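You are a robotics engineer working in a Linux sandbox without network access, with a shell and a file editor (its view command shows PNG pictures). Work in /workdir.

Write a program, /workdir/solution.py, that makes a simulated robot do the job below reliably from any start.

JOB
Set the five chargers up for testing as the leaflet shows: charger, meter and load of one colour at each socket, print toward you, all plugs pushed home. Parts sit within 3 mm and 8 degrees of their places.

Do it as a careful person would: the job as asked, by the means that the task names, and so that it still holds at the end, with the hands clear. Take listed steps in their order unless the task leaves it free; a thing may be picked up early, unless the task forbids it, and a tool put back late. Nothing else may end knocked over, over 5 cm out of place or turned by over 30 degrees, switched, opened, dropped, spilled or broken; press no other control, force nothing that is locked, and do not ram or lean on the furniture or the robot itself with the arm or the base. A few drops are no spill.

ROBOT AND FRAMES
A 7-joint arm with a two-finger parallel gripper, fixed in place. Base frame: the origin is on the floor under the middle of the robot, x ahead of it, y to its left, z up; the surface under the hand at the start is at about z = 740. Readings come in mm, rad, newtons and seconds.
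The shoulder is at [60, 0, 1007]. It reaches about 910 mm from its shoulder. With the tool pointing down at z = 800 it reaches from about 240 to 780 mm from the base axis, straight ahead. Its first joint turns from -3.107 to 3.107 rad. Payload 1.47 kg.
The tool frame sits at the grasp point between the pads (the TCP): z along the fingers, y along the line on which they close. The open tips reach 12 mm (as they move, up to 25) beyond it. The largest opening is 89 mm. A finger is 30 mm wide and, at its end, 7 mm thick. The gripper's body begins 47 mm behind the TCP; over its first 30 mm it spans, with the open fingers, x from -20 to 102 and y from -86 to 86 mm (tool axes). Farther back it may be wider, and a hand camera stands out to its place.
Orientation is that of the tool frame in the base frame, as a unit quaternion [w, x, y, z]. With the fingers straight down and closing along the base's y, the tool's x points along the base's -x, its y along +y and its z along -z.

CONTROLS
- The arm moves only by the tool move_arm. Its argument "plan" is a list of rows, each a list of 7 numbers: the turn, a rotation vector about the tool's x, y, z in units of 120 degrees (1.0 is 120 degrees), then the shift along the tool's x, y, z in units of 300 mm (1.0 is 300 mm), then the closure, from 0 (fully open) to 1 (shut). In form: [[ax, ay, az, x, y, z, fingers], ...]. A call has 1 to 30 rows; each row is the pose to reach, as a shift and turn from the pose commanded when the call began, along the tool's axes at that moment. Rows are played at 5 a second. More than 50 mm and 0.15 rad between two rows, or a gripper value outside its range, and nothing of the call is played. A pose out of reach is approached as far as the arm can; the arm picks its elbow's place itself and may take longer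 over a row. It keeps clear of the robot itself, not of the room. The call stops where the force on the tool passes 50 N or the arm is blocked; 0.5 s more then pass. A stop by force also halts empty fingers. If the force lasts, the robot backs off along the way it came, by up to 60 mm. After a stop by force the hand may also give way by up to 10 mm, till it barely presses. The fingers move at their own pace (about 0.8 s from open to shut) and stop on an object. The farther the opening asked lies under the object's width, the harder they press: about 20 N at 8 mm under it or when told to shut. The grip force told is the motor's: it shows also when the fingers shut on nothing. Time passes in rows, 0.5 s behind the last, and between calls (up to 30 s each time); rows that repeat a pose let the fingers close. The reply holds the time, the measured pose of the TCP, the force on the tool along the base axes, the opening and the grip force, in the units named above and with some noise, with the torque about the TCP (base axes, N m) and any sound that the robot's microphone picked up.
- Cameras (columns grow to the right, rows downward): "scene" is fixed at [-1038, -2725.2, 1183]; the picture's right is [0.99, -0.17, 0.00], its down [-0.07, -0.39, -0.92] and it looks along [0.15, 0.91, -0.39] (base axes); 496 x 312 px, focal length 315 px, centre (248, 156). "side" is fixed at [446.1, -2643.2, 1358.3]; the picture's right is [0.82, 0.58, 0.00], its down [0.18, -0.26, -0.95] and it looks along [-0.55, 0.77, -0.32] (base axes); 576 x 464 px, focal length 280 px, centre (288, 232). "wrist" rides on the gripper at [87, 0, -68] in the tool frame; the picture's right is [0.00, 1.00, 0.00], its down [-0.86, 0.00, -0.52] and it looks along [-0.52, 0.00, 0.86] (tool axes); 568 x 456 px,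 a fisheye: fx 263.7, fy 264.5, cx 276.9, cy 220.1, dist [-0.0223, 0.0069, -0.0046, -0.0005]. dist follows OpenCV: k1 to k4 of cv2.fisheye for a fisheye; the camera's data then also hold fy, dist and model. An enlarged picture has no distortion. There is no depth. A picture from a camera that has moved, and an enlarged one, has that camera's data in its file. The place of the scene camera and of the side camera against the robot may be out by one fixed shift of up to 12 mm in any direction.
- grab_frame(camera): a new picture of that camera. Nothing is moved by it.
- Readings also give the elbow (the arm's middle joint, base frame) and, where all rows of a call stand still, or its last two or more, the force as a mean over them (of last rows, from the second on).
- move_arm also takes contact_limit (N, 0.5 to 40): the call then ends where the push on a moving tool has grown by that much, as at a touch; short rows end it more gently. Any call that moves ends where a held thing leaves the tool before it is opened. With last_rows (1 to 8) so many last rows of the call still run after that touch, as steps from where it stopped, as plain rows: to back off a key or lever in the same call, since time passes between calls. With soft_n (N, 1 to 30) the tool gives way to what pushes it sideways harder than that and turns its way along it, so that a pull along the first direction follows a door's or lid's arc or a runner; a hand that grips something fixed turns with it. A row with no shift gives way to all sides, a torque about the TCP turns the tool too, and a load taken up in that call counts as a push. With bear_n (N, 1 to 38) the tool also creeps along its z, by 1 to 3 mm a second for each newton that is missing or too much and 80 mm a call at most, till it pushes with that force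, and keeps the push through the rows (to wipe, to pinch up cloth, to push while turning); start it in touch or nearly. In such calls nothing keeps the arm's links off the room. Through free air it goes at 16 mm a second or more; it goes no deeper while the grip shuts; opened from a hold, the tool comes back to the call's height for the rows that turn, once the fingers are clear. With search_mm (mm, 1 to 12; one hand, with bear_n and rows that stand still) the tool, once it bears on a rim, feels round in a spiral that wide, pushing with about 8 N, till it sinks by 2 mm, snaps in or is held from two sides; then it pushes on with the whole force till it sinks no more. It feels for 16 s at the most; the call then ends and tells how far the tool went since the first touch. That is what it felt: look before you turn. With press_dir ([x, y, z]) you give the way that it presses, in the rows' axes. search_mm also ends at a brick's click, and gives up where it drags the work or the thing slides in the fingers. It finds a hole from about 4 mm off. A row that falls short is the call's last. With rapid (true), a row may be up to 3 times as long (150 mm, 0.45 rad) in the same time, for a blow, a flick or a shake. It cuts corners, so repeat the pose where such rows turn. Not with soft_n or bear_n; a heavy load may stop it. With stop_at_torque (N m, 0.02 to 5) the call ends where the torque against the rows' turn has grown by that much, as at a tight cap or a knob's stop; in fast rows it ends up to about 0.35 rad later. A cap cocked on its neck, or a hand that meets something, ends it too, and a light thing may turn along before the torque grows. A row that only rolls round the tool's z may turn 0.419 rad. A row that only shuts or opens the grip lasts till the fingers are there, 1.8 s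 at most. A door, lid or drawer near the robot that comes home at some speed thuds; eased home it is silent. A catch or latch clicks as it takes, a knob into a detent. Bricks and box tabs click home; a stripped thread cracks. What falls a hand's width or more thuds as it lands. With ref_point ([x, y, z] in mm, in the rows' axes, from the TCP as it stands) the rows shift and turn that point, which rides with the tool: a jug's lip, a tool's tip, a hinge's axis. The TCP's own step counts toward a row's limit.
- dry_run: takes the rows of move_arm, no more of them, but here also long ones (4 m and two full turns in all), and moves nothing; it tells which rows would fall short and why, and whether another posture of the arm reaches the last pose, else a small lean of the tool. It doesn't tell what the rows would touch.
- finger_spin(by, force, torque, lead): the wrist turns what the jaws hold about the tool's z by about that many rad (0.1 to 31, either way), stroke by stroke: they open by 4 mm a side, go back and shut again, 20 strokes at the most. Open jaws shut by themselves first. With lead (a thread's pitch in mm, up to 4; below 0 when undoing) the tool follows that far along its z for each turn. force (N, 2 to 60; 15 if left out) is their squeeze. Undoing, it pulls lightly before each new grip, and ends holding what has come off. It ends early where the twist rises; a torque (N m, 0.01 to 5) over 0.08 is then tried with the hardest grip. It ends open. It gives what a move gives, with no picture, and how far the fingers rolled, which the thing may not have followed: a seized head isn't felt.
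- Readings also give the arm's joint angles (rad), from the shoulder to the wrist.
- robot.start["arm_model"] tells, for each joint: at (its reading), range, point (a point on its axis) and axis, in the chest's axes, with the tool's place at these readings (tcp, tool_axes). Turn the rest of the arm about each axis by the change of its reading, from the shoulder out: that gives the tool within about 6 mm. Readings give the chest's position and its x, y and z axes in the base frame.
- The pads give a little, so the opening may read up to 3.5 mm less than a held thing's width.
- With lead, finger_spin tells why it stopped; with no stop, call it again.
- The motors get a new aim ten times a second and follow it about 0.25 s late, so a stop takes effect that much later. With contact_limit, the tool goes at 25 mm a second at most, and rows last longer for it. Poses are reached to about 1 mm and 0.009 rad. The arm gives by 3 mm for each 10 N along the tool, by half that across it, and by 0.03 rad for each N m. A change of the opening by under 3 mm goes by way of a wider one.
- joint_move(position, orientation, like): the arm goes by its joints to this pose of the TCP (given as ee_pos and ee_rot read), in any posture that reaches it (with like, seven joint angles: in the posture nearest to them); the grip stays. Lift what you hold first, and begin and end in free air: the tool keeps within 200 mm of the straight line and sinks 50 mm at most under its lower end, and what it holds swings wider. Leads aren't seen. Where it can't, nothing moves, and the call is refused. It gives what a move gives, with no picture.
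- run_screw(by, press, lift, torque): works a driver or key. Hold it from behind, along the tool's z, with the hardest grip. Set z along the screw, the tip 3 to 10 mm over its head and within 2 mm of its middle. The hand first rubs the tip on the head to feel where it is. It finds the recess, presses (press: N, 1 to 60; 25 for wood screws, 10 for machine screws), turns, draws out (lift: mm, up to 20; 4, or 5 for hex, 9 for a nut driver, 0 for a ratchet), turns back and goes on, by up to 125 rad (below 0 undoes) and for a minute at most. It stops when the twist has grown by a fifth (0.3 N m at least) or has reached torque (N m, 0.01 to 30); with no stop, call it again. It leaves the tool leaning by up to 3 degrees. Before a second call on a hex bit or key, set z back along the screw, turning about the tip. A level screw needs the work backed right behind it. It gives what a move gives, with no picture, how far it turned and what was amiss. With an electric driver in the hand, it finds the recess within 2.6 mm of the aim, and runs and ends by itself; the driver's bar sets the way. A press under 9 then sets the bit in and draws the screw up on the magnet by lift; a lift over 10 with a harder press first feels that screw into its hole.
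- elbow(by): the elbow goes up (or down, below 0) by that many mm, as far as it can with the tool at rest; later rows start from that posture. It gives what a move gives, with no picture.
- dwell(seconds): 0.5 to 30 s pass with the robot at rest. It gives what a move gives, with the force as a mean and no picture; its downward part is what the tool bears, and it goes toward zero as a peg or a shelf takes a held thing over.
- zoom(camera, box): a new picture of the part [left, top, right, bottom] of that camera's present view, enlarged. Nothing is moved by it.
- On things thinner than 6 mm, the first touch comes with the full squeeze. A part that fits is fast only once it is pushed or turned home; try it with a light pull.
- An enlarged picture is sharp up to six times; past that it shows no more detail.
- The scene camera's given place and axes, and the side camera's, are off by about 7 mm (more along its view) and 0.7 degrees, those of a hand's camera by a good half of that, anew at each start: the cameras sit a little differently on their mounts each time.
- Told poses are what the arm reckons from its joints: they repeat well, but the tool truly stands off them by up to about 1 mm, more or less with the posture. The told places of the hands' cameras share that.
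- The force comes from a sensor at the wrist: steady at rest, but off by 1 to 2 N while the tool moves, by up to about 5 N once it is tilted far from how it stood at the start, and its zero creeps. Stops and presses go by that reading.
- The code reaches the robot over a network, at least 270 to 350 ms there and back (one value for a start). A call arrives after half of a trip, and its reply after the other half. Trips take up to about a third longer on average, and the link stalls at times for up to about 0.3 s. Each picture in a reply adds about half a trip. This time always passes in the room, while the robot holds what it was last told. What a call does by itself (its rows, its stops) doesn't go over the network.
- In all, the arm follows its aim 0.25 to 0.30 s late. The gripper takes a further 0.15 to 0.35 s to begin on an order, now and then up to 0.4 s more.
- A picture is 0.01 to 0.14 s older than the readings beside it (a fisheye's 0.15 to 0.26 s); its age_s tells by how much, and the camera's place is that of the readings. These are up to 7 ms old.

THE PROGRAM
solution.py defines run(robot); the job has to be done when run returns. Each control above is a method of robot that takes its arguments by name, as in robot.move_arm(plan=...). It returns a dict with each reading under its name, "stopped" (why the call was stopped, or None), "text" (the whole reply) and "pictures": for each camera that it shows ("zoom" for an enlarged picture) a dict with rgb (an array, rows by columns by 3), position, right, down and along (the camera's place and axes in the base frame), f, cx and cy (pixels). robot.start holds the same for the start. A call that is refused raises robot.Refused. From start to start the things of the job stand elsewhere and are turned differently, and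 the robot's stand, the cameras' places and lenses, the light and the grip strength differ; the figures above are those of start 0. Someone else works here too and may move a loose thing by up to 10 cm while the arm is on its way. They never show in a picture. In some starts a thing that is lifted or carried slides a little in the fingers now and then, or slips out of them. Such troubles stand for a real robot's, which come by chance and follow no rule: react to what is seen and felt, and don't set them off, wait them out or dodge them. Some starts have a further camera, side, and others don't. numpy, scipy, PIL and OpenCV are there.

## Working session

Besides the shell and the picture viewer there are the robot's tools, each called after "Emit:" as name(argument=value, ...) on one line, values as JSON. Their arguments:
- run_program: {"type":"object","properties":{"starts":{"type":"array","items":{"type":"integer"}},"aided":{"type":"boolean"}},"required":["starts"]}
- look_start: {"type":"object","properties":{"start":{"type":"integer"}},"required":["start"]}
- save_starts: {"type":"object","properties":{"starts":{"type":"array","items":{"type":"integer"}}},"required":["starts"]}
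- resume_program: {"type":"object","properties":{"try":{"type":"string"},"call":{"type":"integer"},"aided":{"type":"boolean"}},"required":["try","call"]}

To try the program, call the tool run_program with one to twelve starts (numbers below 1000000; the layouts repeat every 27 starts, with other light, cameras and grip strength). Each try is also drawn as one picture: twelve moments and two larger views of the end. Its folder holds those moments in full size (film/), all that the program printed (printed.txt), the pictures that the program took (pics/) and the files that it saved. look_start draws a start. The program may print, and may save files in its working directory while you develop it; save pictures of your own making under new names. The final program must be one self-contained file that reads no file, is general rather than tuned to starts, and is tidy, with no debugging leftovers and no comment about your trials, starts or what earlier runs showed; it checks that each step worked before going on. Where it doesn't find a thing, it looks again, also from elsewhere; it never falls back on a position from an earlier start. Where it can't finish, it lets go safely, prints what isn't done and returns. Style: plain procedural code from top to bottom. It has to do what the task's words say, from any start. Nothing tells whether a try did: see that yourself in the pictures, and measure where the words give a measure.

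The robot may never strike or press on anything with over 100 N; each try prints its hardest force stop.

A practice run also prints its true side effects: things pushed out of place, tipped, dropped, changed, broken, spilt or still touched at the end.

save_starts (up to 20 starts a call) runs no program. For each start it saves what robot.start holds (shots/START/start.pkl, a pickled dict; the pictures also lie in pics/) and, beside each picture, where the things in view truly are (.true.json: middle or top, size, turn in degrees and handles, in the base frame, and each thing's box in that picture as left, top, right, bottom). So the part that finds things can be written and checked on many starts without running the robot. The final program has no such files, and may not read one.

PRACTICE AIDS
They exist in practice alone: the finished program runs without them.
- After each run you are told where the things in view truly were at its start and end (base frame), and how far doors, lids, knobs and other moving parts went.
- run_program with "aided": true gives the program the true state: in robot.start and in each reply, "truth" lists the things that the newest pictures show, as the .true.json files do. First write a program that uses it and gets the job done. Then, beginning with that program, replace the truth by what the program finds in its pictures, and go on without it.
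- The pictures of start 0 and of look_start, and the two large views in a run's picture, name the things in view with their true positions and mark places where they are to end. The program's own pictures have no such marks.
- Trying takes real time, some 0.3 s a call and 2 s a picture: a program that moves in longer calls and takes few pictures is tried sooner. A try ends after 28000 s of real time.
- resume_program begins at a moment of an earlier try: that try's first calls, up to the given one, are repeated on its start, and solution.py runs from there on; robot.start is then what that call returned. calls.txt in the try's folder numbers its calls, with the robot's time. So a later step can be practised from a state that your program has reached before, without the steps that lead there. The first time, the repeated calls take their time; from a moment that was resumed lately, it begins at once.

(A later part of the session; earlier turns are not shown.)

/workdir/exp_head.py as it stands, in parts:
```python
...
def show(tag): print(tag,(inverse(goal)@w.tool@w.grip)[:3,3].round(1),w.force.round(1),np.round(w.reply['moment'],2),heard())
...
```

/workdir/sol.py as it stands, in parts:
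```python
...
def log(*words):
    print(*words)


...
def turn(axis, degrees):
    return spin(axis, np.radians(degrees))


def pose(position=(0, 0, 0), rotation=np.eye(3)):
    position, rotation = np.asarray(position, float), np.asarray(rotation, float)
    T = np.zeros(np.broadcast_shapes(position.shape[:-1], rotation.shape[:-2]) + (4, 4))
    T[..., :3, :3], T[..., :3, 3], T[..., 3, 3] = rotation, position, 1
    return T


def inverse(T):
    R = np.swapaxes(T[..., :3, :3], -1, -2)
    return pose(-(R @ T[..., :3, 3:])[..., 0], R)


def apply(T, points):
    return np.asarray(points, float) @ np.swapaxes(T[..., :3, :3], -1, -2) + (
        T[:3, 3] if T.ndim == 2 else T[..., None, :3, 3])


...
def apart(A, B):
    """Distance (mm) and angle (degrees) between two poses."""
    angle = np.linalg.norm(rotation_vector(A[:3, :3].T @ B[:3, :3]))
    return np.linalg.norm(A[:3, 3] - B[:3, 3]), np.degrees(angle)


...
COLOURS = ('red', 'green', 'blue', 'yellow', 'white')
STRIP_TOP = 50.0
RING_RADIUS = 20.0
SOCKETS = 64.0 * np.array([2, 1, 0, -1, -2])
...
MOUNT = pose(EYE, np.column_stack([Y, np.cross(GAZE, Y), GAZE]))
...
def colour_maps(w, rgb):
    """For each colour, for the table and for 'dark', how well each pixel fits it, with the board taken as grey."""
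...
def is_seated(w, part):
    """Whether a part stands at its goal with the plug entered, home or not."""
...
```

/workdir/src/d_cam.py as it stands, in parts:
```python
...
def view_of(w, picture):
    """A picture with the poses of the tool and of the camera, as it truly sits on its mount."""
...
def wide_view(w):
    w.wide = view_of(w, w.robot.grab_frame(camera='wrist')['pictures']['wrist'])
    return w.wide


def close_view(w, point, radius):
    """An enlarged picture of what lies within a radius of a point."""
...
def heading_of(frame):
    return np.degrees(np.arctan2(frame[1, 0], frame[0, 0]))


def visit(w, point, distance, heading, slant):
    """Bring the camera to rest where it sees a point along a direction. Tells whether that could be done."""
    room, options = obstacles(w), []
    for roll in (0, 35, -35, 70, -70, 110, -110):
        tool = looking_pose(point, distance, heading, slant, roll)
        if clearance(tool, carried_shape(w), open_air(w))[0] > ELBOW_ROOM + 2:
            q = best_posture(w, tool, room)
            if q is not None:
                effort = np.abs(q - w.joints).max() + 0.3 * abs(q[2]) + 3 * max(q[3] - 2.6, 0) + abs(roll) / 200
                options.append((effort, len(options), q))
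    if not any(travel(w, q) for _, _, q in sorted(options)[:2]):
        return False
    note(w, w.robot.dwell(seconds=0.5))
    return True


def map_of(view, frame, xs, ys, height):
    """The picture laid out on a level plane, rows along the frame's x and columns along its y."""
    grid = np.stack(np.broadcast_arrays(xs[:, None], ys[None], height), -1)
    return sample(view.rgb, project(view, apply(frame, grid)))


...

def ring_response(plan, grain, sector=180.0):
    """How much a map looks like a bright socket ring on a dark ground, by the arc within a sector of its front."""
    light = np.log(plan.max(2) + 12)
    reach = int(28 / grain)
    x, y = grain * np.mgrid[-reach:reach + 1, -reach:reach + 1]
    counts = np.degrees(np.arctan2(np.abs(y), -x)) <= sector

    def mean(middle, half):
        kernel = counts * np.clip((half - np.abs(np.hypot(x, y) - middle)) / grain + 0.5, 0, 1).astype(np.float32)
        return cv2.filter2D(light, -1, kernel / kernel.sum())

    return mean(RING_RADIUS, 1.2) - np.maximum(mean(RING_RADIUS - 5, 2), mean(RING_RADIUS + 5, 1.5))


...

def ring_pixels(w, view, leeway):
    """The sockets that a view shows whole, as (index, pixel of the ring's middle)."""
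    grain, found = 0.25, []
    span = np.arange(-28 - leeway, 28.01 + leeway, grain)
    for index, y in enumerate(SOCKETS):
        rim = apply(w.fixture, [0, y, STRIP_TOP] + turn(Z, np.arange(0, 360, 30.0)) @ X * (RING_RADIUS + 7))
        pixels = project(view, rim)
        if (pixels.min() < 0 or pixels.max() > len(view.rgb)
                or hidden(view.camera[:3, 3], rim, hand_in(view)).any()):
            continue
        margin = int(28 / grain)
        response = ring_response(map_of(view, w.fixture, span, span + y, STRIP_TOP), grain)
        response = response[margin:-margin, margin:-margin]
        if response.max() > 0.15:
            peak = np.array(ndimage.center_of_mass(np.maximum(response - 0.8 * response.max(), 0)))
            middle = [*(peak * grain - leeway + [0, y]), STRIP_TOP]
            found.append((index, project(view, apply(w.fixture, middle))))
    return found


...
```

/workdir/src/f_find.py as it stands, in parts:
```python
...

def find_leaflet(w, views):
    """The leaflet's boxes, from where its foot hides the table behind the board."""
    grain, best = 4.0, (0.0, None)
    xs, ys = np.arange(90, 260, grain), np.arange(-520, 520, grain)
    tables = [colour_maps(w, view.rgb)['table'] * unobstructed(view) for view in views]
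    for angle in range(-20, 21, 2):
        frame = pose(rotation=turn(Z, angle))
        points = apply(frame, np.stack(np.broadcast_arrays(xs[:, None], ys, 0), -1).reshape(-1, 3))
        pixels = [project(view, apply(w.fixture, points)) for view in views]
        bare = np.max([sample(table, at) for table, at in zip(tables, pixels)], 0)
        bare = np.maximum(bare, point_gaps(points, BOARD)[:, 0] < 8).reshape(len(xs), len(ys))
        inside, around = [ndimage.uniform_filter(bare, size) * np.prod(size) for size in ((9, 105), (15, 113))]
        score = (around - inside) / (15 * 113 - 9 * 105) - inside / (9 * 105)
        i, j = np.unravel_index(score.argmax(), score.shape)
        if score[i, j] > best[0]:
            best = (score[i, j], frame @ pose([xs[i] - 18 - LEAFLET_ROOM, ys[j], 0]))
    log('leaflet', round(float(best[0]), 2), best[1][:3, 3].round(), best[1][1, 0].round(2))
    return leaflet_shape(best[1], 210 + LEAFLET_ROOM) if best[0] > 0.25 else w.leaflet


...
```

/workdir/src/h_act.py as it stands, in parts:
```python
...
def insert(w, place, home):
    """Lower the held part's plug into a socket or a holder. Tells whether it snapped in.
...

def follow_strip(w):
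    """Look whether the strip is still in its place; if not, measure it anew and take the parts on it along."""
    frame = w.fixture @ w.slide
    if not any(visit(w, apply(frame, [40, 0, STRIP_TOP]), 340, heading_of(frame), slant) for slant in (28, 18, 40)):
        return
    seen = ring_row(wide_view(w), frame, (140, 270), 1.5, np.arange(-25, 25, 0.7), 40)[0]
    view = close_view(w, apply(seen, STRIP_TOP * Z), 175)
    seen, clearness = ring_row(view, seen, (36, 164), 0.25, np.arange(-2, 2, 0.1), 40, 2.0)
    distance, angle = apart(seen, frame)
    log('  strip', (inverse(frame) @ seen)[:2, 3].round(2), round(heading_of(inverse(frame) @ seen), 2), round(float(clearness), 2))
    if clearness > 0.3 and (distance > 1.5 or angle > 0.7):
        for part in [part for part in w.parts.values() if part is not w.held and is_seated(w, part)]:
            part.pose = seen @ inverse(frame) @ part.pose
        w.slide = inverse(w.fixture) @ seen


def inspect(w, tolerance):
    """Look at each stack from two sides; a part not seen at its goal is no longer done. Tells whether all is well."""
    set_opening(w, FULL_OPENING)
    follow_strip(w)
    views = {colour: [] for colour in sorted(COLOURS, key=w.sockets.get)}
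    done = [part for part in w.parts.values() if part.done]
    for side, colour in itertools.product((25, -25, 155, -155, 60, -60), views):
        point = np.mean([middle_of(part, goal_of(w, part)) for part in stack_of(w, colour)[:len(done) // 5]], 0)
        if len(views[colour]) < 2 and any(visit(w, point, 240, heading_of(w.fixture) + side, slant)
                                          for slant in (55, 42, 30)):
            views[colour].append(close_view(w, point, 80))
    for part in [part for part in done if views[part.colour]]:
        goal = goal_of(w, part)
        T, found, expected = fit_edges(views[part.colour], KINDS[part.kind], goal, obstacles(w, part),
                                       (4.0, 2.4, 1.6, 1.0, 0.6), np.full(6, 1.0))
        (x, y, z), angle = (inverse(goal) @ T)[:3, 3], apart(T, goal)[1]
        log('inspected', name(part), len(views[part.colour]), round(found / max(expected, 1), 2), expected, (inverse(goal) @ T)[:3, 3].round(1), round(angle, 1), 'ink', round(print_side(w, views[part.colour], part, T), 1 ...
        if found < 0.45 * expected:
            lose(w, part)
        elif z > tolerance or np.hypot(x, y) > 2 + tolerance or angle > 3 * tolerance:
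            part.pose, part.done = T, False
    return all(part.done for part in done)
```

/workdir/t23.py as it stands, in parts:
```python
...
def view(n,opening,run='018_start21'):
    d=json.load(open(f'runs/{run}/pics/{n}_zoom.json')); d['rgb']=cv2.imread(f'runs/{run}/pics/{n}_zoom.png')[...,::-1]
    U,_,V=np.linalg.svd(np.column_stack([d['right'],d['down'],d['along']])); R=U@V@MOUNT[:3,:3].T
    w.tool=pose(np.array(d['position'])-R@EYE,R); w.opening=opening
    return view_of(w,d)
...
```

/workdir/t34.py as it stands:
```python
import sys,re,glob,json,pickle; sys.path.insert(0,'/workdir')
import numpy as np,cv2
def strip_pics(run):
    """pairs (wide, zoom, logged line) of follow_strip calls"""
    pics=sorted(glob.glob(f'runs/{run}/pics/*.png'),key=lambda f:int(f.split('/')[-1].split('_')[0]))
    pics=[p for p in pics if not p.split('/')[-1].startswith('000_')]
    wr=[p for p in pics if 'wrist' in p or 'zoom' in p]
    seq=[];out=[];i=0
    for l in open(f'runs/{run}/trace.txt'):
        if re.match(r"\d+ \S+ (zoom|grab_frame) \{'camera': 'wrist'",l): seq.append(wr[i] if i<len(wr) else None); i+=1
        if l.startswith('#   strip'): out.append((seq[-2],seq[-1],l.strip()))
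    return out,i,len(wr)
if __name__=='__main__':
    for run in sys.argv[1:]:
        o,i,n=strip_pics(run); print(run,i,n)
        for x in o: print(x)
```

View /workdir/v/m.png

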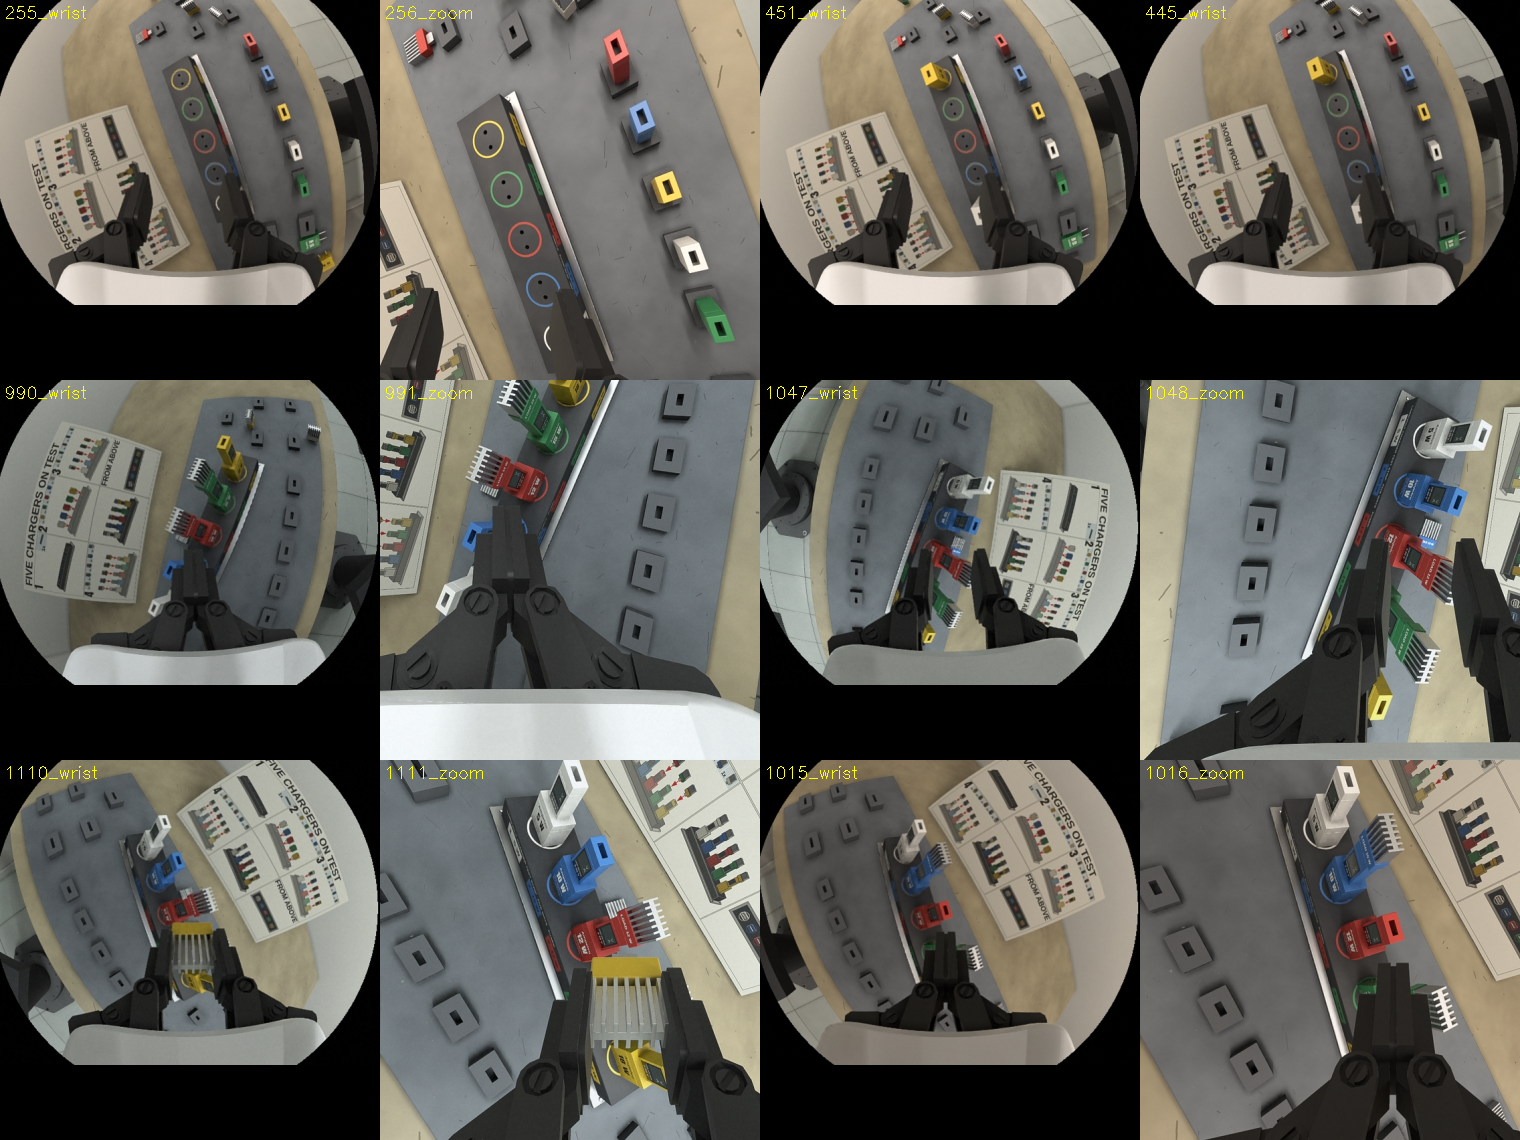

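```bash
cd /workdir && python3 - <<'E'
def sub(p,a,b,n=1):
    s=open(p).read(); assert s.count(a)==n,(p,a,s.count(a)); open(p,'w').write(s.replace(a,b))
p='src/d_cam.py'
s=open(p).read()
a=s.index('def ring_response'); b=s.index('def ring_pixels')
s=s[:a]+'''def brightness(rgb):
    return np.log(rgb.max(2) + 12)


def ring_response(tone, grain, sector=180.0):
    """How much a map looks like a socket's ring at each place, by the arc within a sector (degrees) of its front."""
    reach = int(28 / grain)
    x, y = grain * np.mgrid[-reach:reach + 1, -reach:reach + 1]
    counts = np.degrees(np.arctan2(np.abs(y), -x)) <= sector

    def mean(middle, half):
        kernel = counts * np.clip((half - np.abs(np.hypot(x, y) - middle)) / grain + 0.5, 0, 1).astype(np.float32)
        return cv2.filter2D(tone, -1, kernel / kernel.sum())

    return mean(RING_RADIUS, 1.2) - np.maximum(mean(RING_RADIUS - 5, 2), mean(RING_RADIUS + 5, 1.5))


def ring_row(responses, xs, ys, headings):
    """The pose in a map at which the five sockets' responses line up best, and how clearly they do."""
    responses = [np.sqrt(np.maximum(ndimage.maximum_filter(response, 3), 0)) for response in responses]
    best = (0, pose())
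    for heading in headings:
        steps = np.rint(np.outer(-SOCKETS, turn(Z, heading)[:2, 1]) / (xs[1] - xs[0])).astype(int)
        total = sum(np.roll(response, step, (0, 1)) for response, step in zip(responses, steps))
        i, j = np.unravel_index(total.argmax(), total.shape)
        if total[i, j] > best[0]:
            best = (total[i, j], pose([xs[i], ys[j], 0], turn(Z, heading)))
    return best[1], (best[0] / len(SOCKETS)) ** 2


def spot_strip(w, view):
    """The fixture's frame from one wide picture, and how clearly its five rings show."""
    grain = 1.5
    xs, ys = [view.camera[i, 3] + np.arange(-450, 450, grain) for i in (0, 1)]
    response = ring_response(brightness(map_of(view, pose(), xs, ys, w.table + STRIP_TOP)), grain)
    frame, clearness = ring_row([np.minimum(response, 0.4)] * len(SOCKETS), xs, ys, range(180))
    away = frame[:2, 0] @ frame[:2, 3] > 0
    return frame @ pose([0, 0, w.table], turn(Z, 0 if away else 180)), clearness


'''+s[b:]
s=s.replace("ring_response(map_of(view, w.fixture, span, span + y, STRIP_TOP), grain)","ring_response(brightness(map_of(view, w.fixture, span, span + y, STRIP_TOP)), grain)")
s=s.replace("def visit(w, point, distance, heading, slant):","def visit(w, point, distance, heading, slant, rolls=(0, 35, -35, 70, -70, 110, -110)):").replace("for roll in (0, 35, -35, 70, -70, 110, -110):","for roll in rolls:")
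open(p,'w').write(s)
sub('src/f_find.py','def find_leaflet(','''def strip_seen(w, view, frame, leeway, grain):
    """The strip's frame within a leeway (mm) of another, by the front arcs of its coloured rings; and how clearly."""
    xs, ys = [np.arange(-reach - leeway, reach + leeway, grain) for reach in (30, 160)]
    maps = colour_maps(w, map_of(view, frame, xs, ys, STRIP_TOP))
    responses = [ring_response(maps[colour], grain, 48) for colour in sorted(COLOURS, key=w.sockets.get)[::-1]]
    shift, clearness = ring_row(responses, xs, ys, np.linspace(-0.25, 0.25, 61) * leeway)
    return frame @ shift, clearness


def find_leaflet(''')
s=open('src/h_act.py').read()
a=s.index('def follow_strip'); b=s.index('def inspect')
s=s[:a]+'''def follow_strip(w):
    """Look whether the strip is still in its place; if not, measure it anew and take the parts on it along."""
    frame = w.fixture @ w.slide
    if not any(visit(w, apply(frame, [40, 0, STRIP_TOP]), distance, heading_of(frame), slant, (0, 20, -20))
               for distance, slant in itertools.product((340, 280), (28, 18, 8))):
        return
    seen = strip_seen(w, wide_view(w), frame, 110, 1.0)[0]
    seen, clearness = strip_seen(w, close_view(w, apply(seen, STRIP_TOP * Z), 175), seen, 8, 0.25)
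    distance, angle = apart(seen, frame)
    log('  strip', (inverse(frame) @ seen)[:2, 3].round(2), round(heading_of(inverse(frame) @ seen), 2), round(float(clearness), 2))
    if clearness > 0.4 and (distance > 1.5 or angle > 0.7):
        for part in [part for part in w.parts.values() if part is not w.held and is_seated(w, part)]:
            part.pose = seen @ inverse(frame) @ part.pose
        w.slide = inverse(w.fixture) @ seen


'''+s[b:]
open('src/h_act.py','w').write(s)
E
./build.sh; cat > t35.py <<'E'
import sys,json,pickle,time; sys.path.insert(0,'/workdir')
import numpy as np,cv2,sol
from t34 import strip_pics
def load(w,f):
    j=json.load(open(f[:-4]+'.json')); j=j.get('camera',j) if isinstance(j.get('camera'),dict) else j
    j['rgb']=cv2.imread(f)[...,::-1]
    U,_,V=np.linalg.svd(np.column_stack([j['right'],j['down'],j['along']])); R=U@V@sol.MOUNT[:3,:3].T
    w.tool=sol.pose(np.array(j['position'])-R@sol.EYE,R)
    return sol.view_of(w,j)
if __name__=='__main__':
  for run in sys.argv[1:]:
    w=pickle.load(open(f'runs/{run}/w.pkl','rb'))
    for a,b,l in strip_pics(run)[0]:
        t=time.time()
        s1,c1=sol.strip_seen(w,load(w,a),w.fixture,110,1.0)
        s2,c2=sol.strip_seen(w,load(w,b),s1,8,.25)
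        print(a[-14:],[( (sol.inverse(w.fixture)@s)[:2,3].round(1).tolist(),round(sol.heading_of(sol.inverse(w.fixture)@s),1).item(),round(float(c),2)) for s,c in ((s1,c1),(s2,c2))],round(time.time()-t,1))
E
timeout 300 python3 t35.py 038_start111 038_start131
```

```text
/255_wrist.png [([-20.0, 3.0], -0.0, 0.35), ([-20.2, 2.5], -0.0, 0.38)] 0.8
/284_wrist.png [([-24.0, -6.0], -0.0, 0.38), ([-23.2, -5.8], 0.1, 0.34)] 0.7
/302_wrist.png [([-27.0, -2.0], -0.0, 0.11), ([0.5, -0.2], -0.3, 0.35)] 0.7
/317_wrist.png [([-20.0, -4.0], -0.0, 0.48), ([0.5, 0.7], -0.0, 0.59)] 0.8
/445_wrist.png [([-29.0, 2.0], -2.7, 0.31), ([-29.0, 1.5], -2.9, 0.34)] 0.8
/451_wrist.png [([-30.0, 2.0], -2.7, 0.35), ([-29.2, 2.7], -3.0, 0.2)] 0.8
/608_wrist.png [([-29.0, 0.0], -2.7, 0.46), ([-10.3, -1.6], -3.1, 0.57)] 0.9
/734_wrist.png [([-16.0, 1.0], -7.3, 0.52), ([4.1, 0.4], -6.9, 0.62)] 0.8
/888_wrist.png [([-15.0, 2.0], -7.3, 0.48), ([4.6, -0.8], -7.1, 0.6)] 0.8
1015_wrist.png [([-27.0, -0.0], -11.0, 0.26), ([-8.5, -0.3], -10.9, 0.44)] 0.8
/370_wrist.png [([-31.0, -3.0], -3.7, 0.39), ([-12.6, -1.7], -4.0, 0.47)] 0.9
/591_wrist.png [([-31.0, -0.0], -3.7, 0.5), ([-31.4, 1.8], -4.0, 0.47)] 0.9
/715_wrist.png [([-20.0, 1.0], -8.3, 0.55), ([-20.0, 2.5], -7.9, 0.55)] 0.9
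/851_wrist.png [([-19.0, 3.0], -8.3, 0.43), ([0.7, -0.6], -7.9, 0.46)] 0.9
/990_wrist.png [([-29.0, -4.0], -11.0, 0.26), ([-9.4, -0.2], -11.3, 0.27)] 0.8
1047_wrist.png [([-30.0, 9.0], -11.0, 0.46), ([-29.9, 8.0], -11.3, 0.51)] 0.9
1110_wrist.png [([-29.0, 0.0], -11.0, 0.29), ([-28.9, 2.0], -10.8, 0.28)] 0.9
1148_wrist.png [([-29.0, 4.0], -11.0, 0.52), ([-28.9, 4.7], -11.3, 0.49)] 0.8
1187_wrist.png [([-29.0, 5.0], -11.0, 0.32), ([-28.8, 4.7], -11.0, 0.3)] 0.9
```

```bash
cd /workdir && ls && wc -l src/*.py && cat src/f_find.py
```

```text
__pycache__
base.py
build.sh
ctx.sh
dev.py
ds.py
exp_head.py
final.py
jm.pkl
jm2.pkl
lay.py
mont.py
pics
runs
sheet.py
shots
sol.py
solution.py
src
src_032
start0
strip.py
stub.py
stub_old.py
stub_push.py
summ.sh
t1.py
t10.py
t11.py
t12.py
t13.py
t14.py
t15.py
t16.py
t17.py
t18.py
t19.py
t2.py
t20.py
t21.py
t22.py
t23.py
t24.py
t25.py
t26.py
t27.py
t28.py
t29.py
t3.py
t30.py
t31.py
t32.py
t33.py
t34.py
t35.py
t4.py
t5.py
t6.py
t7.py
t8.py
t9.py
tr.py
truth_list.py
v
  144 src/a_geom.py
  126 src/b_models.py
  303 src/c_arm.py
  201 src/d_cam.py
  240 src/e_see.py
  203 src/f_find.py
  199 src/g_plan.py
  316 src/h_act.py
  142 src/z_main.py
 1874 total

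# ---------------------------------------------------------------- taking stock

WHOLE_BOARD = [(-50, y) for y in (360, 120, -120, -360)]
SURROUNDS = [(-170, 480), (60, 480), (-170, 200), (60, 0), (-170, -200), (60, -480), (-170, -480)]


def survey(w, middles, sides=(-70, 70)):
    """Wide pictures of the table around some points of the fixture's frame."""
    views = []
    for (x, y), side in itertools.product(middles, sides):
        point = apply(w.fixture, [x, y, 20])
        if any(visit(w, point, 310, bearing(w, point) + side * share, slant)
               for share, slant in ((1, 24), (0.5, 32), (0.3, 44))):
            views.append(wide_view(w))
    return views


def unobstructed(view, shapes=()):
    """Which pixels of a wide view show the scene, and neither the hand nor one of the shapes."""
    rows, columns = np.indices(view.rgb.shape[:2])
    mask = np.hypot(columns - view.centre[0], rows - view.centre[1]) < 0.98 * view.f[0]
    for shape in shapes:
        mask &= ~covered(view, shape, 2)
    return (mask & ~covered(view, hand_in(view), 8)).astype(np.float32)


def over_table(w, view):
    """Which pixels of a wide view have the table behind them."""
    top = cv2.morphologyEx((view.maps['table'] > 0.5).astype(np.uint8), cv2.MORPH_OPEN, np.ones((5, 5)))
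    board = covered(view, placed(w.fixture, BOARD), 3)
    labels = ndimage.label(top | board)[0]
    outline = np.argwhere(np.isin(labels, labels[board]))[:, ::-1].astype(np.int32)
    return cv2.fillConvexPoly(np.zeros_like(top), cv2.convexHull(outline), 1) if len(outline) else top


def board_grey(w, views):
    points = apply(w.fixture, list(itertools.product(range(-200, 100, 10), range(-380, 380, 10), [BOARD_TOP])))
    tones = []
    for view in views:
        pixels = project(view, points)
        tones.append(sample(view.rgb, pixels)[sample(unobstructed(view, [placed(w.fixture, STRIP)]), pixels) > 0.99])
    return np.median(np.concatenate(tones), 0)


def socket_colours(w, sightings):
    """Each colour's place along the strip, from the rings round the sockets."""
    fits = np.zeros((len(SOCKETS), len(COLOURS)))
    circle = turn(Z, np.arange(0, 360, 10.0)) @ X * RING_RADIUS
    for view, rings in sightings:
        for index, _ in rings:
            tones = sample(view.rgb, project(view, apply(w.fixture, circle + [0, SOCKETS[index], STRIP_TOP])))
            maps = colour_maps(w, tones[None])
            fits[index] += [maps[colour].mean() for colour in COLOURS]
    return {COLOURS[c]: SOCKETS[s] for s, c in zip(*linear_sum_assignment(-fits))}


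def strip_seen(w, view, frame, leeway, grain):
    """The strip's frame within a leeway (mm) of another, by the front arcs of its coloured rings; and how clearly."""
    xs, ys = [np.arange(-reach - leeway, reach + leeway, grain) for reach in (30, 160)]
    maps = colour_maps(w, map_of(view, frame, xs, ys, STRIP_TOP))
    responses = [ring_response(maps[colour], grain, 48) for colour in sorted(COLOURS, key=w.sockets.get)[::-1]]
    shift, clearness = ring_row(responses, xs, ys, np.linspace(-0.25, 0.25, 61) * leeway)
    return frame @ shift, clearness


def find_leaflet(w, views):
    """The leaflet's boxes, from where its foot hides the table behind the board."""
    grain, best = 4.0, (0.0, None)
    xs, ys = np.arange(90, 260, grain), np.arange(-520, 520, grain)
    tables = [colour_maps(w, view.rgb)['table'] * unobstructed(view) for view in views]
    for angle in range(-20, 21, 2):
        frame = pose(rotation=turn(Z, angle))
        points = apply(frame, np.stack(np.broadcast_arrays(xs[:, None], ys, 0), -1).reshape(-1, 3))
        pixels = [project(view, apply(w.fixture, points)) for view in views]
        bare = np.max([sample(table, at) for table, at in zip(tables, pixels)], 0)
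        bare = np.maximum(bare, point_gaps(points, BOARD)[:, 0] < 8).reshape(len(xs), len(ys))
        inside, around = [ndimage.uniform_filter(bare, size) * np.prod(size) for size in ((9, 105), (15, 113))]
        score = (around - inside) / (15 * 113 - 9 * 105) - inside / (9 * 105)
        i, j = np.unravel_index(score.argmax(), score.shape)
        if score[i, j] > best[0]:
            best = (score[i, j], frame @ pose([xs[i] - 18 - LEAFLET_ROOM, ys[j], 0]))
    log('leaflet', round(float(best[0]), 2), best[1][:3, 3].round(), best[1][1, 0].round(2))
    return leaflet_shape(best[1], 210 + LEAFLET_ROOM) if best[0] > 0.25 else w.leaflet


def likeliest_place(w, views, colours, dismissed):
    """The point at which the wide views agree best on one of the colours, apart from what is known; or None."""
    axes = np.arange(-320, 260, 4.0), np.arange(-620, 620, 4.0), np.arange(6, 84, 8.0)
    if not hasattr(views[0], 'voxels'):
        points = apply(w.fixture, np.stack(np.meshgrid(*axes, indexing='ij'), -1).reshape(-1, 3))
        for view in views:
            view.voxels, view.maps = project(view, points).astype(np.float32), colour_maps(w, view.rgb)
            view.trust = ramp(-np.linalg.norm(points - view.camera[:3, 3], axis=1), -560, -380).astype(np.float32)
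            view.maps['white'] *= cv2.erode(over_table(w, view), np.ones((5, 5)))
    known = [*loose_shapes(w), placed(w.fixture, w.leaflet)]
    weights = np.array([view.trust * sample(unobstructed(view, known), view.voxels) for view in views])
    fixed, best = placed(w.fixture, joined(placed(w.slide, STRIP), w.leaflet)), (0.05, None)
    for colour in colours:
        votes = weights * [sample(cv2.dilate(view.maps[colour], np.ones((3, 3))), view.voxels) for view in views]
        votes = (votes.sum(0) - 0.8 * votes.max(0)) / np.maximum(weights.sum(0) - 0.4, 1)
        votes = ndimage.gaussian_filter(ramp(votes, 0.2, 1).reshape([len(a) for a in axes]), (1.5, 1.5, 0.7))
        cells = np.nonzero(votes > 0.02)
        points, votes = apply(w.fixture, np.column_stack([a[c] for a, c in zip(axes, cells)])), votes[cells]
        votes *= point_gaps(points, fixed).min(1) > 9
        for place in dismissed:
            votes *= np.linalg.norm(points - place, axis=1) > 32
        if len(votes) and votes.max() > best[0]:
            near = np.linalg.norm(points - points[votes.argmax()], axis=1) < 26
            best = (votes.max(), np.average(points[near], 0, votes[near] ** 2))
    return best[1]


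def look_around(w, point, views, count, part=None):
    """Add close pictures of a place from directions that are far apart and little hidden."""
    room, ahead = obstacles(w, part), bearing(w, point)
    probes = point + 9 * SIGNS
    probes = probes[point_gaps(probes, room).min(1) > 0]
    options = [(ahead + side, slant) for side in range(-180, 180, 30) for slant in (15, 42)]

    def merit(option):
        eye = (looking_pose(point, 220, *option) @ MOUNT)[:3, 3]
        spread = [np.linalg.norm(unit(eye - point) - unit(view.camera[:3, 3] - point)) for view in views]
        blocked = hidden(eye, probes, room).mean() if len(probes) else 0
        return min(spread + [0.9]) - blocked + option[1] / 200 - abs(option[0] - ahead) / 700

    while len(views) < count and options:
        option = max(options, key=merit)
        options.remove(option)
        if any(visit(w, point, distance, *option) for distance in (220, 290)):
            views.append(close_view(w, point, 62))


def middle_of(part, T=None):
    return apply(part.pose if T is None else T, [0, 0, KINDS[part.kind].height / 2])


def turned_to_print(w, views, part, T):
    """The pose with the print on its -y face, after further looks at the faces if need be; or None."""
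    sureness = print_side(w, views, part, T)
    for slant, side, face in itertools.product((52, 38), (0, 30, -30), (1, -1)):
        if abs(sureness) > 0.85:
            break
        heading = np.degrees(np.arctan2(face * T[1, 1], face * T[0, 1])) + side
        if face * T[2, 1] < 0.3 and visit(w, middle_of(part, T), 220, heading, slant):
            sureness += print_side(w, [close_view(w, middle_of(part, T), 50)], part, T)
    if abs(sureness) < 0.3:
        return None
    return T if sureness > 0 else T @ half_turn(KINDS[part.kind], Z)


def identify(w, point, views):
    """The missing part that the views show at a point, as (fit, part, pose); or None."""
    probes = point + np.concatenate([4 * SIGNS, 10 * SIGNS, 10 * SIGNS - 12 * Z])
    maps = colour_maps(w, np.array([sample(view.rgb, project(view, probes)) for view in views]))
    seen, best = {colour: maps[colour].mean() / (3 if colour == 'white' else 1) for colour in COLOURS}, None
    for part in sorted(missing_parts(w), key=lambda part: -seen[part.colour]):
        if seen[part.colour] > 0.2 * max(seen.values()) and (best is None or best[0] < 0.7):
            T, fit = recognise(w, views, part, point)
            twin = w.parts.get((part.kind, paint_colour(w, views, part, T)))
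            if twin and twin.pose is None and (best is None or fit > best[0]):
                best = (fit, twin, T)
    return best


def missing_parts(w):
    return [part for part in w.parts.values() if part.pose is None]


def examine(w, point):
    """Look closely at a place and note the missing part that is there. Tells whether there was one."""
    views = []
    for count, enough in ((3, 0.68), (5, 0.6)):
        look_around(w, point, views, count)
        found = identify(w, point, views) if len(views) > 1 else None
        if found and found[0] > enough:
            fit, part, T = found
            part.pose = turned_to_print(w, views, part, T)
            log('found', part.colour, part.kind, round(fit, 2), len(views), describe(w, part))
            return part.pose is not None
    log('nothing at', apply(inverse(w.fixture), point).round(), found and (found[0], found[1].colour, found[1].kind))
    return False


def describe(w, part):
    if part.pose is None:
        return None
    T = inverse(w.fixture) @ part.pose
    return middle_of(part, T).round().tolist(), 'z', T[:3, 2].round(2).tolist(), 'print', (-T[:3, 1]).round(2).tolist()


def take_stock(w, views):
    """Find the missing parts that some wide views show."""
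    dismissed = []
    while views and missing_parts(w) and len(dismissed) < 4:
        colours = {part.colour for part in missing_parts(w)}
        point = likeliest_place(w, views, sorted(colours - {'white'}), dismissed)
        if point is None and any(part.colour == 'white' or part.kind == 'load' for part in missing_parts(w)):
            point = likeliest_place(w, views, ['white'], dismissed)
        if point is None:
            return
        if not examine(w, point):
            dismissed.append(point)
```

```bash
cd /workdir && cat src/h_act.py
```

```text
# ---------------------------------------------------------------- handling the parts

IN_HAND_PUSH = 12.0
LIGHT_PUSH = 8.0
TIP_HALF = 7.0
PATIENCE = 5
PECKS = ((0, 0), (0, 0), (0, -0.9), (0, 0.9), (1.3, 0), (-1.3, 0))


def lose(w, part):
    """Forget where a part is, so that it will be looked for."""
    part.last_seen = middle_of(part, w.tool @ w.grip if part is w.held else part.pose)
    part.pose, part.done = None, False


def second_look(w, part):
    """From close by, make sure that a part is still where it was seen. Returns its refined pose."""
    note(w, w.robot.dwell(seconds=0.5))
    view, room = close_view(w, middle_of(part), 50), obstacles(w, part)
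    room = joined(room, placed(w.tool @ w.grip, KINDS[w.held.kind].solid)) if w.held else room
    T, found, expected = fit_edges([view], KINDS[part.kind], part.pose, room, stiffness=np.full(6, 3.0))
    distance, angle = apart(T, part.pose)
    log('  second look', round(found / max(expected, 1), 2), expected, round(distance, 1), round(angle, 1), 'ink', round(print_side(w, [view], part, T), 1))
    if found < 0.45 * max(expected, 30) or distance > 4 or angle > 6:
        lose(w, part)
        raise Trouble(f'the {name(part)} is not where it was')
    return T


def take(w, plan):
    """Grasp a part as planned and lift it."""
    part, family = plan.part, plan.family
    set_opening(w, family.opening)
    if not travel(w, posture_to_take(w, part.pose @ plan.grasp, obstacles(w, part))):
        raise Trouble(f'there is no clear way to the {name(part)}')
    part.pose = second_look(w, part)
    tool = part.pose @ plan.grasp
    try:
        reach(w, backed(tool, 45), 1.0)
        w.retreat = w.tool
        reach(w, tool, 1.0)
        miss = (inverse(tool) @ w.tool)[:3, 3] * [1, 0, 1]
        set_opening(w, 0)
        if abs(w.opening - family.width) > 2.5:
            raise Trouble(f'the grip on the {name(part)} is {w.opening:.1f} mm wide, not {family.width:.0f}')
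    except Trouble:
        lose(w, part)
        set_opening(w, family.opening)
        raise
    log('  gripped', round(w.opening, 1), round(w.squeeze), w.force.round(1))
    w.held, w.grip, w.width, w.retreat = part, shifted(inverse(plan.grasp), -miss), family.width, None
    part.moves += 1
    stopped = move(w, raised(w.tool, 25), contact_limit=12.0) or move(w, raised(w.tool, STAND_OFF - 25))
    if stopped:
        raise Trouble(f'lifting the {name(part)} was stopped: {stopped}')


def grip_seen(w, view):
    """The held part's pose in the tool's frame as a picture shows it, and how well (0 to 1) its edges fit."""
    model, room, believed = KINDS[w.held.kind], obstacles(w), view.tool @ w.grip
    closing, middle = np.abs(w.grip[1, :3]).round(), pose([0, 0, model.height / 2])
    freedom, stiffness = np.r_[1 - closing, closing], np.r_[np.full(3, 0.2), np.where(closing, 0.2, 1000)]

    def judged(T):
        T, found, expected = fit_edges([view], model, T, room, stiffness=stiffness)
        fit = found / max(expected, 40)
        return fit - 0.005 * sum(apart(T, believed)), inverse(view.tool) @ T, fit

    def scattered(T, count, reach, twist):
        steps = w.dice.normal(size=(count, 6)) * np.repeat([reach, twist], 3) * freedom
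        return T @ middle @ nudge(steps) @ inverse(middle)

    ranked = [judged(believed)]
    if ranked[0][2] < 0.85:
        maps = [evidence(w, view, w.held, middle_of(w.held, believed))]
        ranked += map(judged, climb(w, maps, model, scattered(believed, 200, 7, 0.25),
                                    [(40, 3, 0.1), (24, 1, 0.05)], freedom))
        ranked += map(judged, scattered(believed, 60, 3, 0.05))
        ranked += map(judged, scattered(view.tool @ max(ranked, key=lambda entry: entry[0])[1], 20, 1.2, 0.03))
    return max(ranked, key=lambda entry: entry[0])[1:]


def check_grip(w):
    """Measure how the part sits in the fingers. Tells whether that is about as it was thought to be."""
    view = close_view(w, middle_of(w.held, w.tool @ w.grip), 45)
    grip, fit = grip_seen(w, view)
    log('  in hand', round(fit, 2), (inverse(w.grip) @ grip)[:3, 3].round(2), np.degrees(rotation_vector((inverse(w.grip) @ grip)[:3, :3])).round(1))
    grip[1, 3] = w.grip[1, 3]
    step, (distance, angle) = inverse(w.grip) @ grip, apart(grip, w.grip)
    slid = fit > 0.5 and (distance > 2.5 or angle > 2.5)
    trust = 1.0 if slid else 0.7 * ramp(fit, 0.6, 0.95)
    w.grip = w.grip @ nudge(trust * np.r_[step[:3, 3], rotation_vector(step[:3, :3])])
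    return not slid


def carry(w, plan):
    """Bring the held part over its place, choosing another place where the grip no longer suits. Returns the plan."""
    part = w.held
    for _ in range(5):
        room, tool = obstacles(w), plan.place @ inverse(w.grip)
        held = SimpleNamespace(width=w.width, opening=plan.family.opening, tools=inverse(w.grip)[None],
                               costs=np.zeros(1), headings=np.zeros(1, int))
        sorts = [sort for sort in PLACES if sort != 'goal' or (is_due(w, part) and w.setbacks < 3)]
        fits = (clearance(tool, fingers(w.width), room)[0] > 0.3 and clearance(tool, fingers(held.opening), room)[0] > 0
                and clearance(tool, joined(PALM, CAMERA), room)[0] > 3 and plan.sort in sorts)
        q = posture_to_put(w, tool, room) if fits else None
        if q is None:
            plan = next(filter(None, (best_move(w, part, w.tool @ w.grip, [sort], CEILINGS[-1], held)
                                      for sort in sorts)), None)
            if plan is None:
                w.setbacks = PATIENCE
                break
            continue
        if not travel(w, q):
            break
        reach(w, raised(tool, KINDS[part.kind].plug + 18), 1.5)
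        if check_grip(w):
            return plan
        reach(w, raised(w.tool, 25), 2.0)
    raise Trouble(f'the {name(part)} could not be brought to a place')


def height_over(w, place):
    return (w.tool @ w.grip)[2, 3] - place[2, 3]


def press(w, force, **options):
    """Bear straight down with a force, giving way sideways."""
    options = options or {'soft_n': float(2 + np.hypot(*w.idle_force[:2]))}
    move(w, w.tool, rest=8, bear_n=float(np.clip(force + w.idle_force[2], 1, 38)),
         press_dir=(w.tool[:3, :3].T @ -Z).tolist(), **options)


def ease_off(w):
    """Take the push off the tool without dragging it sideways."""
    if w.force[2] - w.idle_force[2] > 3.5:
        press(w, 1.5)


def insert(w, place, home):
    """Lower the held part's plug into a socket or a holder. Tells whether it snapped in.

    A load is only entered: pushed home in the fingers, it would prise the meter loose.
    """
    model, snaps = KINDS[w.held.kind], w.snaps
    for x, y in PECKS:
        reach(w, raised(place @ pose([x, y, 0]) @ inverse(w.grip), model.plug + 3), 0.35)
        w.idle_force = w.force
        move(w, raised(w.tool, (4.0 if home else -1) - height_over(w, place)), pace=2.5, contact_limit=7.0)
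        log('  lowered', (inverse(place) @ w.tool @ w.grip)[:3, 3].round(1), w.force.round(1), 'idle', w.idle_force)
        if w.snaps > snaps or height_over(w, place) < model.plug - 3:
            break
    else:
        press(w, 10.0, search_mm=4.0)
        log('  searched', w.snaps - snaps, (inverse(place) @ w.tool @ w.grip)[:3, 3].round(1))
    if home and w.held.kind != 'load' and w.snaps == snaps and height_over(w, place) < model.plug - 3:
        press(w, IN_HAND_PUSH)
        log('  pushed', w.snaps - snaps, (inverse(place) @ w.tool @ w.grip)[:3, 3].round(1), round(apart(place, w.tool @ w.grip)[1], 1))
    ease_off(w)
    if w.snaps > snaps:
        return True
    if home:
        check_grip(w)
    if not -5 < height_over(w, place) < model.plug - 3:
        raise Trouble(f'the plug of the {name(w.held)} did not go in')
    return False


def release(w, opening):
    """Open the fingers and draw them back."""
    w.held = None
    set_opening(w, opening)
    reach(w, backed(w.tool, STAND_OFF), 3.0)


def put(w, plan):
    """Put the held part in its place and let go."""
    part = w.held
    if plan.sort == 'flat':
        reach(w, raised(plan.place @ inverse(w.grip), 4), 0.5)
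        move(w, raised(w.tool, -6), pace=2.0, contact_limit=3.0)
    else:
        part.done = insert(w, plan.place, plan.sort == 'goal')
    part.pose = plan.place
    release(w, plan.family.opening)


def set_down(w):
    """Lower the held part onto a free spot just as it is held, and let go."""
    for spot in free_spots(w, w.held):
        tool = pose(spot + 100 * Z, turn(Z, bearing(w, spot)) @ TOOL_DOWN)
        q = best_posture(w, raised(tool, np.array([0.0, -70.0])), obstacles(w))
        if q is not None and travel(w, q):
            break
    move(w, raised(w.tool, w.table - w.tool[2, 3]), contact_limit=3.0)
    lose(w, w.held)
    release(w, w.width + 10)


def pressing_stance(w, part):
    """For a push on a part's top: the posture over it, the tool's pose, and the point of the tips that touches."""
    room, top = obstacles(w, part), apply(goal_of(w, part), KINDS[part.kind].height * Z)
    for lean in (0, 12, -12, 24, -24):
        tip, options = np.array([0, TIP_HALF * np.sign(lean), fingertip(0)]), []
        for heading in range(0, 360, 45):
            R = turn(Z, heading_of(w.fixture @ w.slide) + heading) @ TOOL_DOWN @ turn(X, lean)
            tool = pose(top - R @ tip, R)
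            q = best_posture(w, raised(tool, np.array([STAND_OFF, 0])), room)
            if q is not None and clearance(raised(tool, 6), swept(hand(0), STAND_OFF), room)[0] > 5:
                options.append((np.abs(q - w.joints).max() + abs(q[2]), heading, q, tool))
        if options:
            return *min(options)[2:], tip
    raise Trouble(f'the top of the {name(part)} is out of reach')


def press_home(w, part):
    """Push a seated part down with the shut fingertips, no harder than it takes to make its plug snap in."""
    model, (q, tool, tip) = KINDS[part.kind], pressing_stance(w, part)
    set_opening(w, 0)
    if not travel(w, q):
        raise Trouble(f'there is no clear way to the {name(part)}')
    way = pushing_way(w)
    reach(w, shifted(tool, -(model.plug + 3) * way), 1.0)
    snaps, w.idle_force = w.snaps, w.force
    for force in model.pushes:
        if force > LIGHT_PUSH:
            press(w, force)
        elif not move(w, shifted(tool, (force + 3) * way), pace=1.0, contact_limit=force):
            break
        log('  pressed', force, w.snaps - snaps, (apply(w.tool, tip) - apply(tool, tip)).round(1), w.force.round(1))
        if w.snaps > snaps or (force >= LIGHT_PUSH and (apply(w.tool, tip) - apply(tool, tip))[2] < 1):
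            break
    ease_off(w)
    height = (apply(w.tool, tip) - apply(tool, tip))[2]
    reach(w, raised(w.tool, STAND_OFF), 3.0)
    if not -3 < height < (2.5 if w.snaps > snaps else 1.0):
        lose(w, part)
        raise Trouble(f'the {name(part)} did not go home')
    part.pose, part.done = goal_of(w, part), True


def reseat_meter(w, meter):
    """Reach down over the load, grip the meter under it and push it lightly. Tells how many plugs snapped in."""
    thickness, room = 2 * KINDS['meter'].body[1][0, 1], obstacles(w)
    tools = [goal_of(w, meter) @ pose([0, 0, 28 + fingertip(thickness)], turn(Z, heading) @ TOOL_DOWN)
             for heading in (0, 180)]
    options = [(tool, best_posture(w, raised(tool, np.array([90.0, 0.0])), room)) for tool in tools]
    set_opening(w, 2 * thickness)
    tool = next((tool for tool, q in options if travel(w, q)), None)
    if tool is None:
        raise Trouble(f'there is no clear way to the {name(meter)}')
    snaps, w.retreat = w.snaps, w.tool
    reach(w, raised(tool, 30), 0.6)
    reach(w, tool, 0.5)
    try:
        set_opening(w, 0)
        if w.snaps == snaps:
            move(w, shifted(w.tool, 7 * pushing_way(w)), pace=1.0, contact_limit=5.0)
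    finally:
        set_opening(w, 2 * thickness)
    reach(w, w.retreat, 3.0)
    w.retreat = None
    return w.snaps - snaps


def fasten(w, colour):
    """Make good the plugs of a stack that were heard to pop out."""
    count, (charger, meter, load) = w.popped[colour], stack_of(w, colour)
    meter.failures += 1
    if not load.done:
        (meter if meter.done else charger).done = False
    elif reseat_meter(w, meter) < count:
        load.done = False
    log('  fastened', colour, count, load.done)
    w.popped[colour] -= count


def follow_strip(w):
    """Look whether the strip is still in its place; if not, measure it anew and take the parts on it along."""
    frame = w.fixture @ w.slide
    if not any(visit(w, apply(frame, [40, 0, STRIP_TOP]), distance, heading_of(frame), slant, (0, 20, -20))
               for distance, slant in itertools.product((340, 280), (28, 18, 8))):
        return
    seen = strip_seen(w, wide_view(w), frame, 110, 1.0)[0]
    seen, clearness = strip_seen(w, close_view(w, apply(seen, STRIP_TOP * Z), 175), seen, 8, 0.25)
    distance, angle = apart(seen, frame)
    log('  strip', (inverse(frame) @ seen)[:2, 3].round(2), round(heading_of(inverse(frame) @ seen), 2), round(float(clearness), 2))
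    if clearness > 0.4 and (distance > 1.5 or angle > 0.7):
        for part in [part for part in w.parts.values() if part is not w.held and is_seated(w, part)]:
            part.pose = seen @ inverse(frame) @ part.pose
        w.slide = inverse(w.fixture) @ seen


def inspect(w, tolerance):
    """Look at each stack from two sides; a part not seen at its goal is no longer done. Tells whether all is well."""
    set_opening(w, FULL_OPENING)
    follow_strip(w)
    views = {colour: [] for colour in sorted(COLOURS, key=w.sockets.get)}
    done = [part for part in w.parts.values() if part.done]
    for side, colour in itertools.product((25, -25, 155, -155, 60, -60), views):
        point = np.mean([middle_of(part, goal_of(w, part)) for part in stack_of(w, colour)[:len(done) // 5]], 0)
        if len(views[colour]) < 2 and any(visit(w, point, 240, heading_of(w.fixture) + side, slant)
                                          for slant in (55, 42, 30)):
            views[colour].append(close_view(w, point, 80))
    for part in [part for part in done if views[part.colour]]:
        goal = goal_of(w, part)
        T, found, expected = fit_edges(views[part.colour], KINDS[part.kind], goal, obstacles(w, part),
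                                       (4.0, 2.4, 1.6, 1.0, 0.6), np.full(6, 1.0))
        (x, y, z), angle = (inverse(goal) @ T)[:3, 3], apart(T, goal)[1]
        log('inspected', name(part), len(views[part.colour]), round(found / max(expected, 1), 2), expected, (inverse(goal) @ T)[:3, 3].round(1), round(angle, 1), 'ink', round(print_side(w, views[part.colour], part, T), 1))
        if found < 0.45 * expected:
            lose(w, part)
        elif z > tolerance or np.hypot(x, y) > 2 + tolerance or angle > 3 * tolerance:
            part.pose, part.done = T, False
    return all(part.done for part in done)
```

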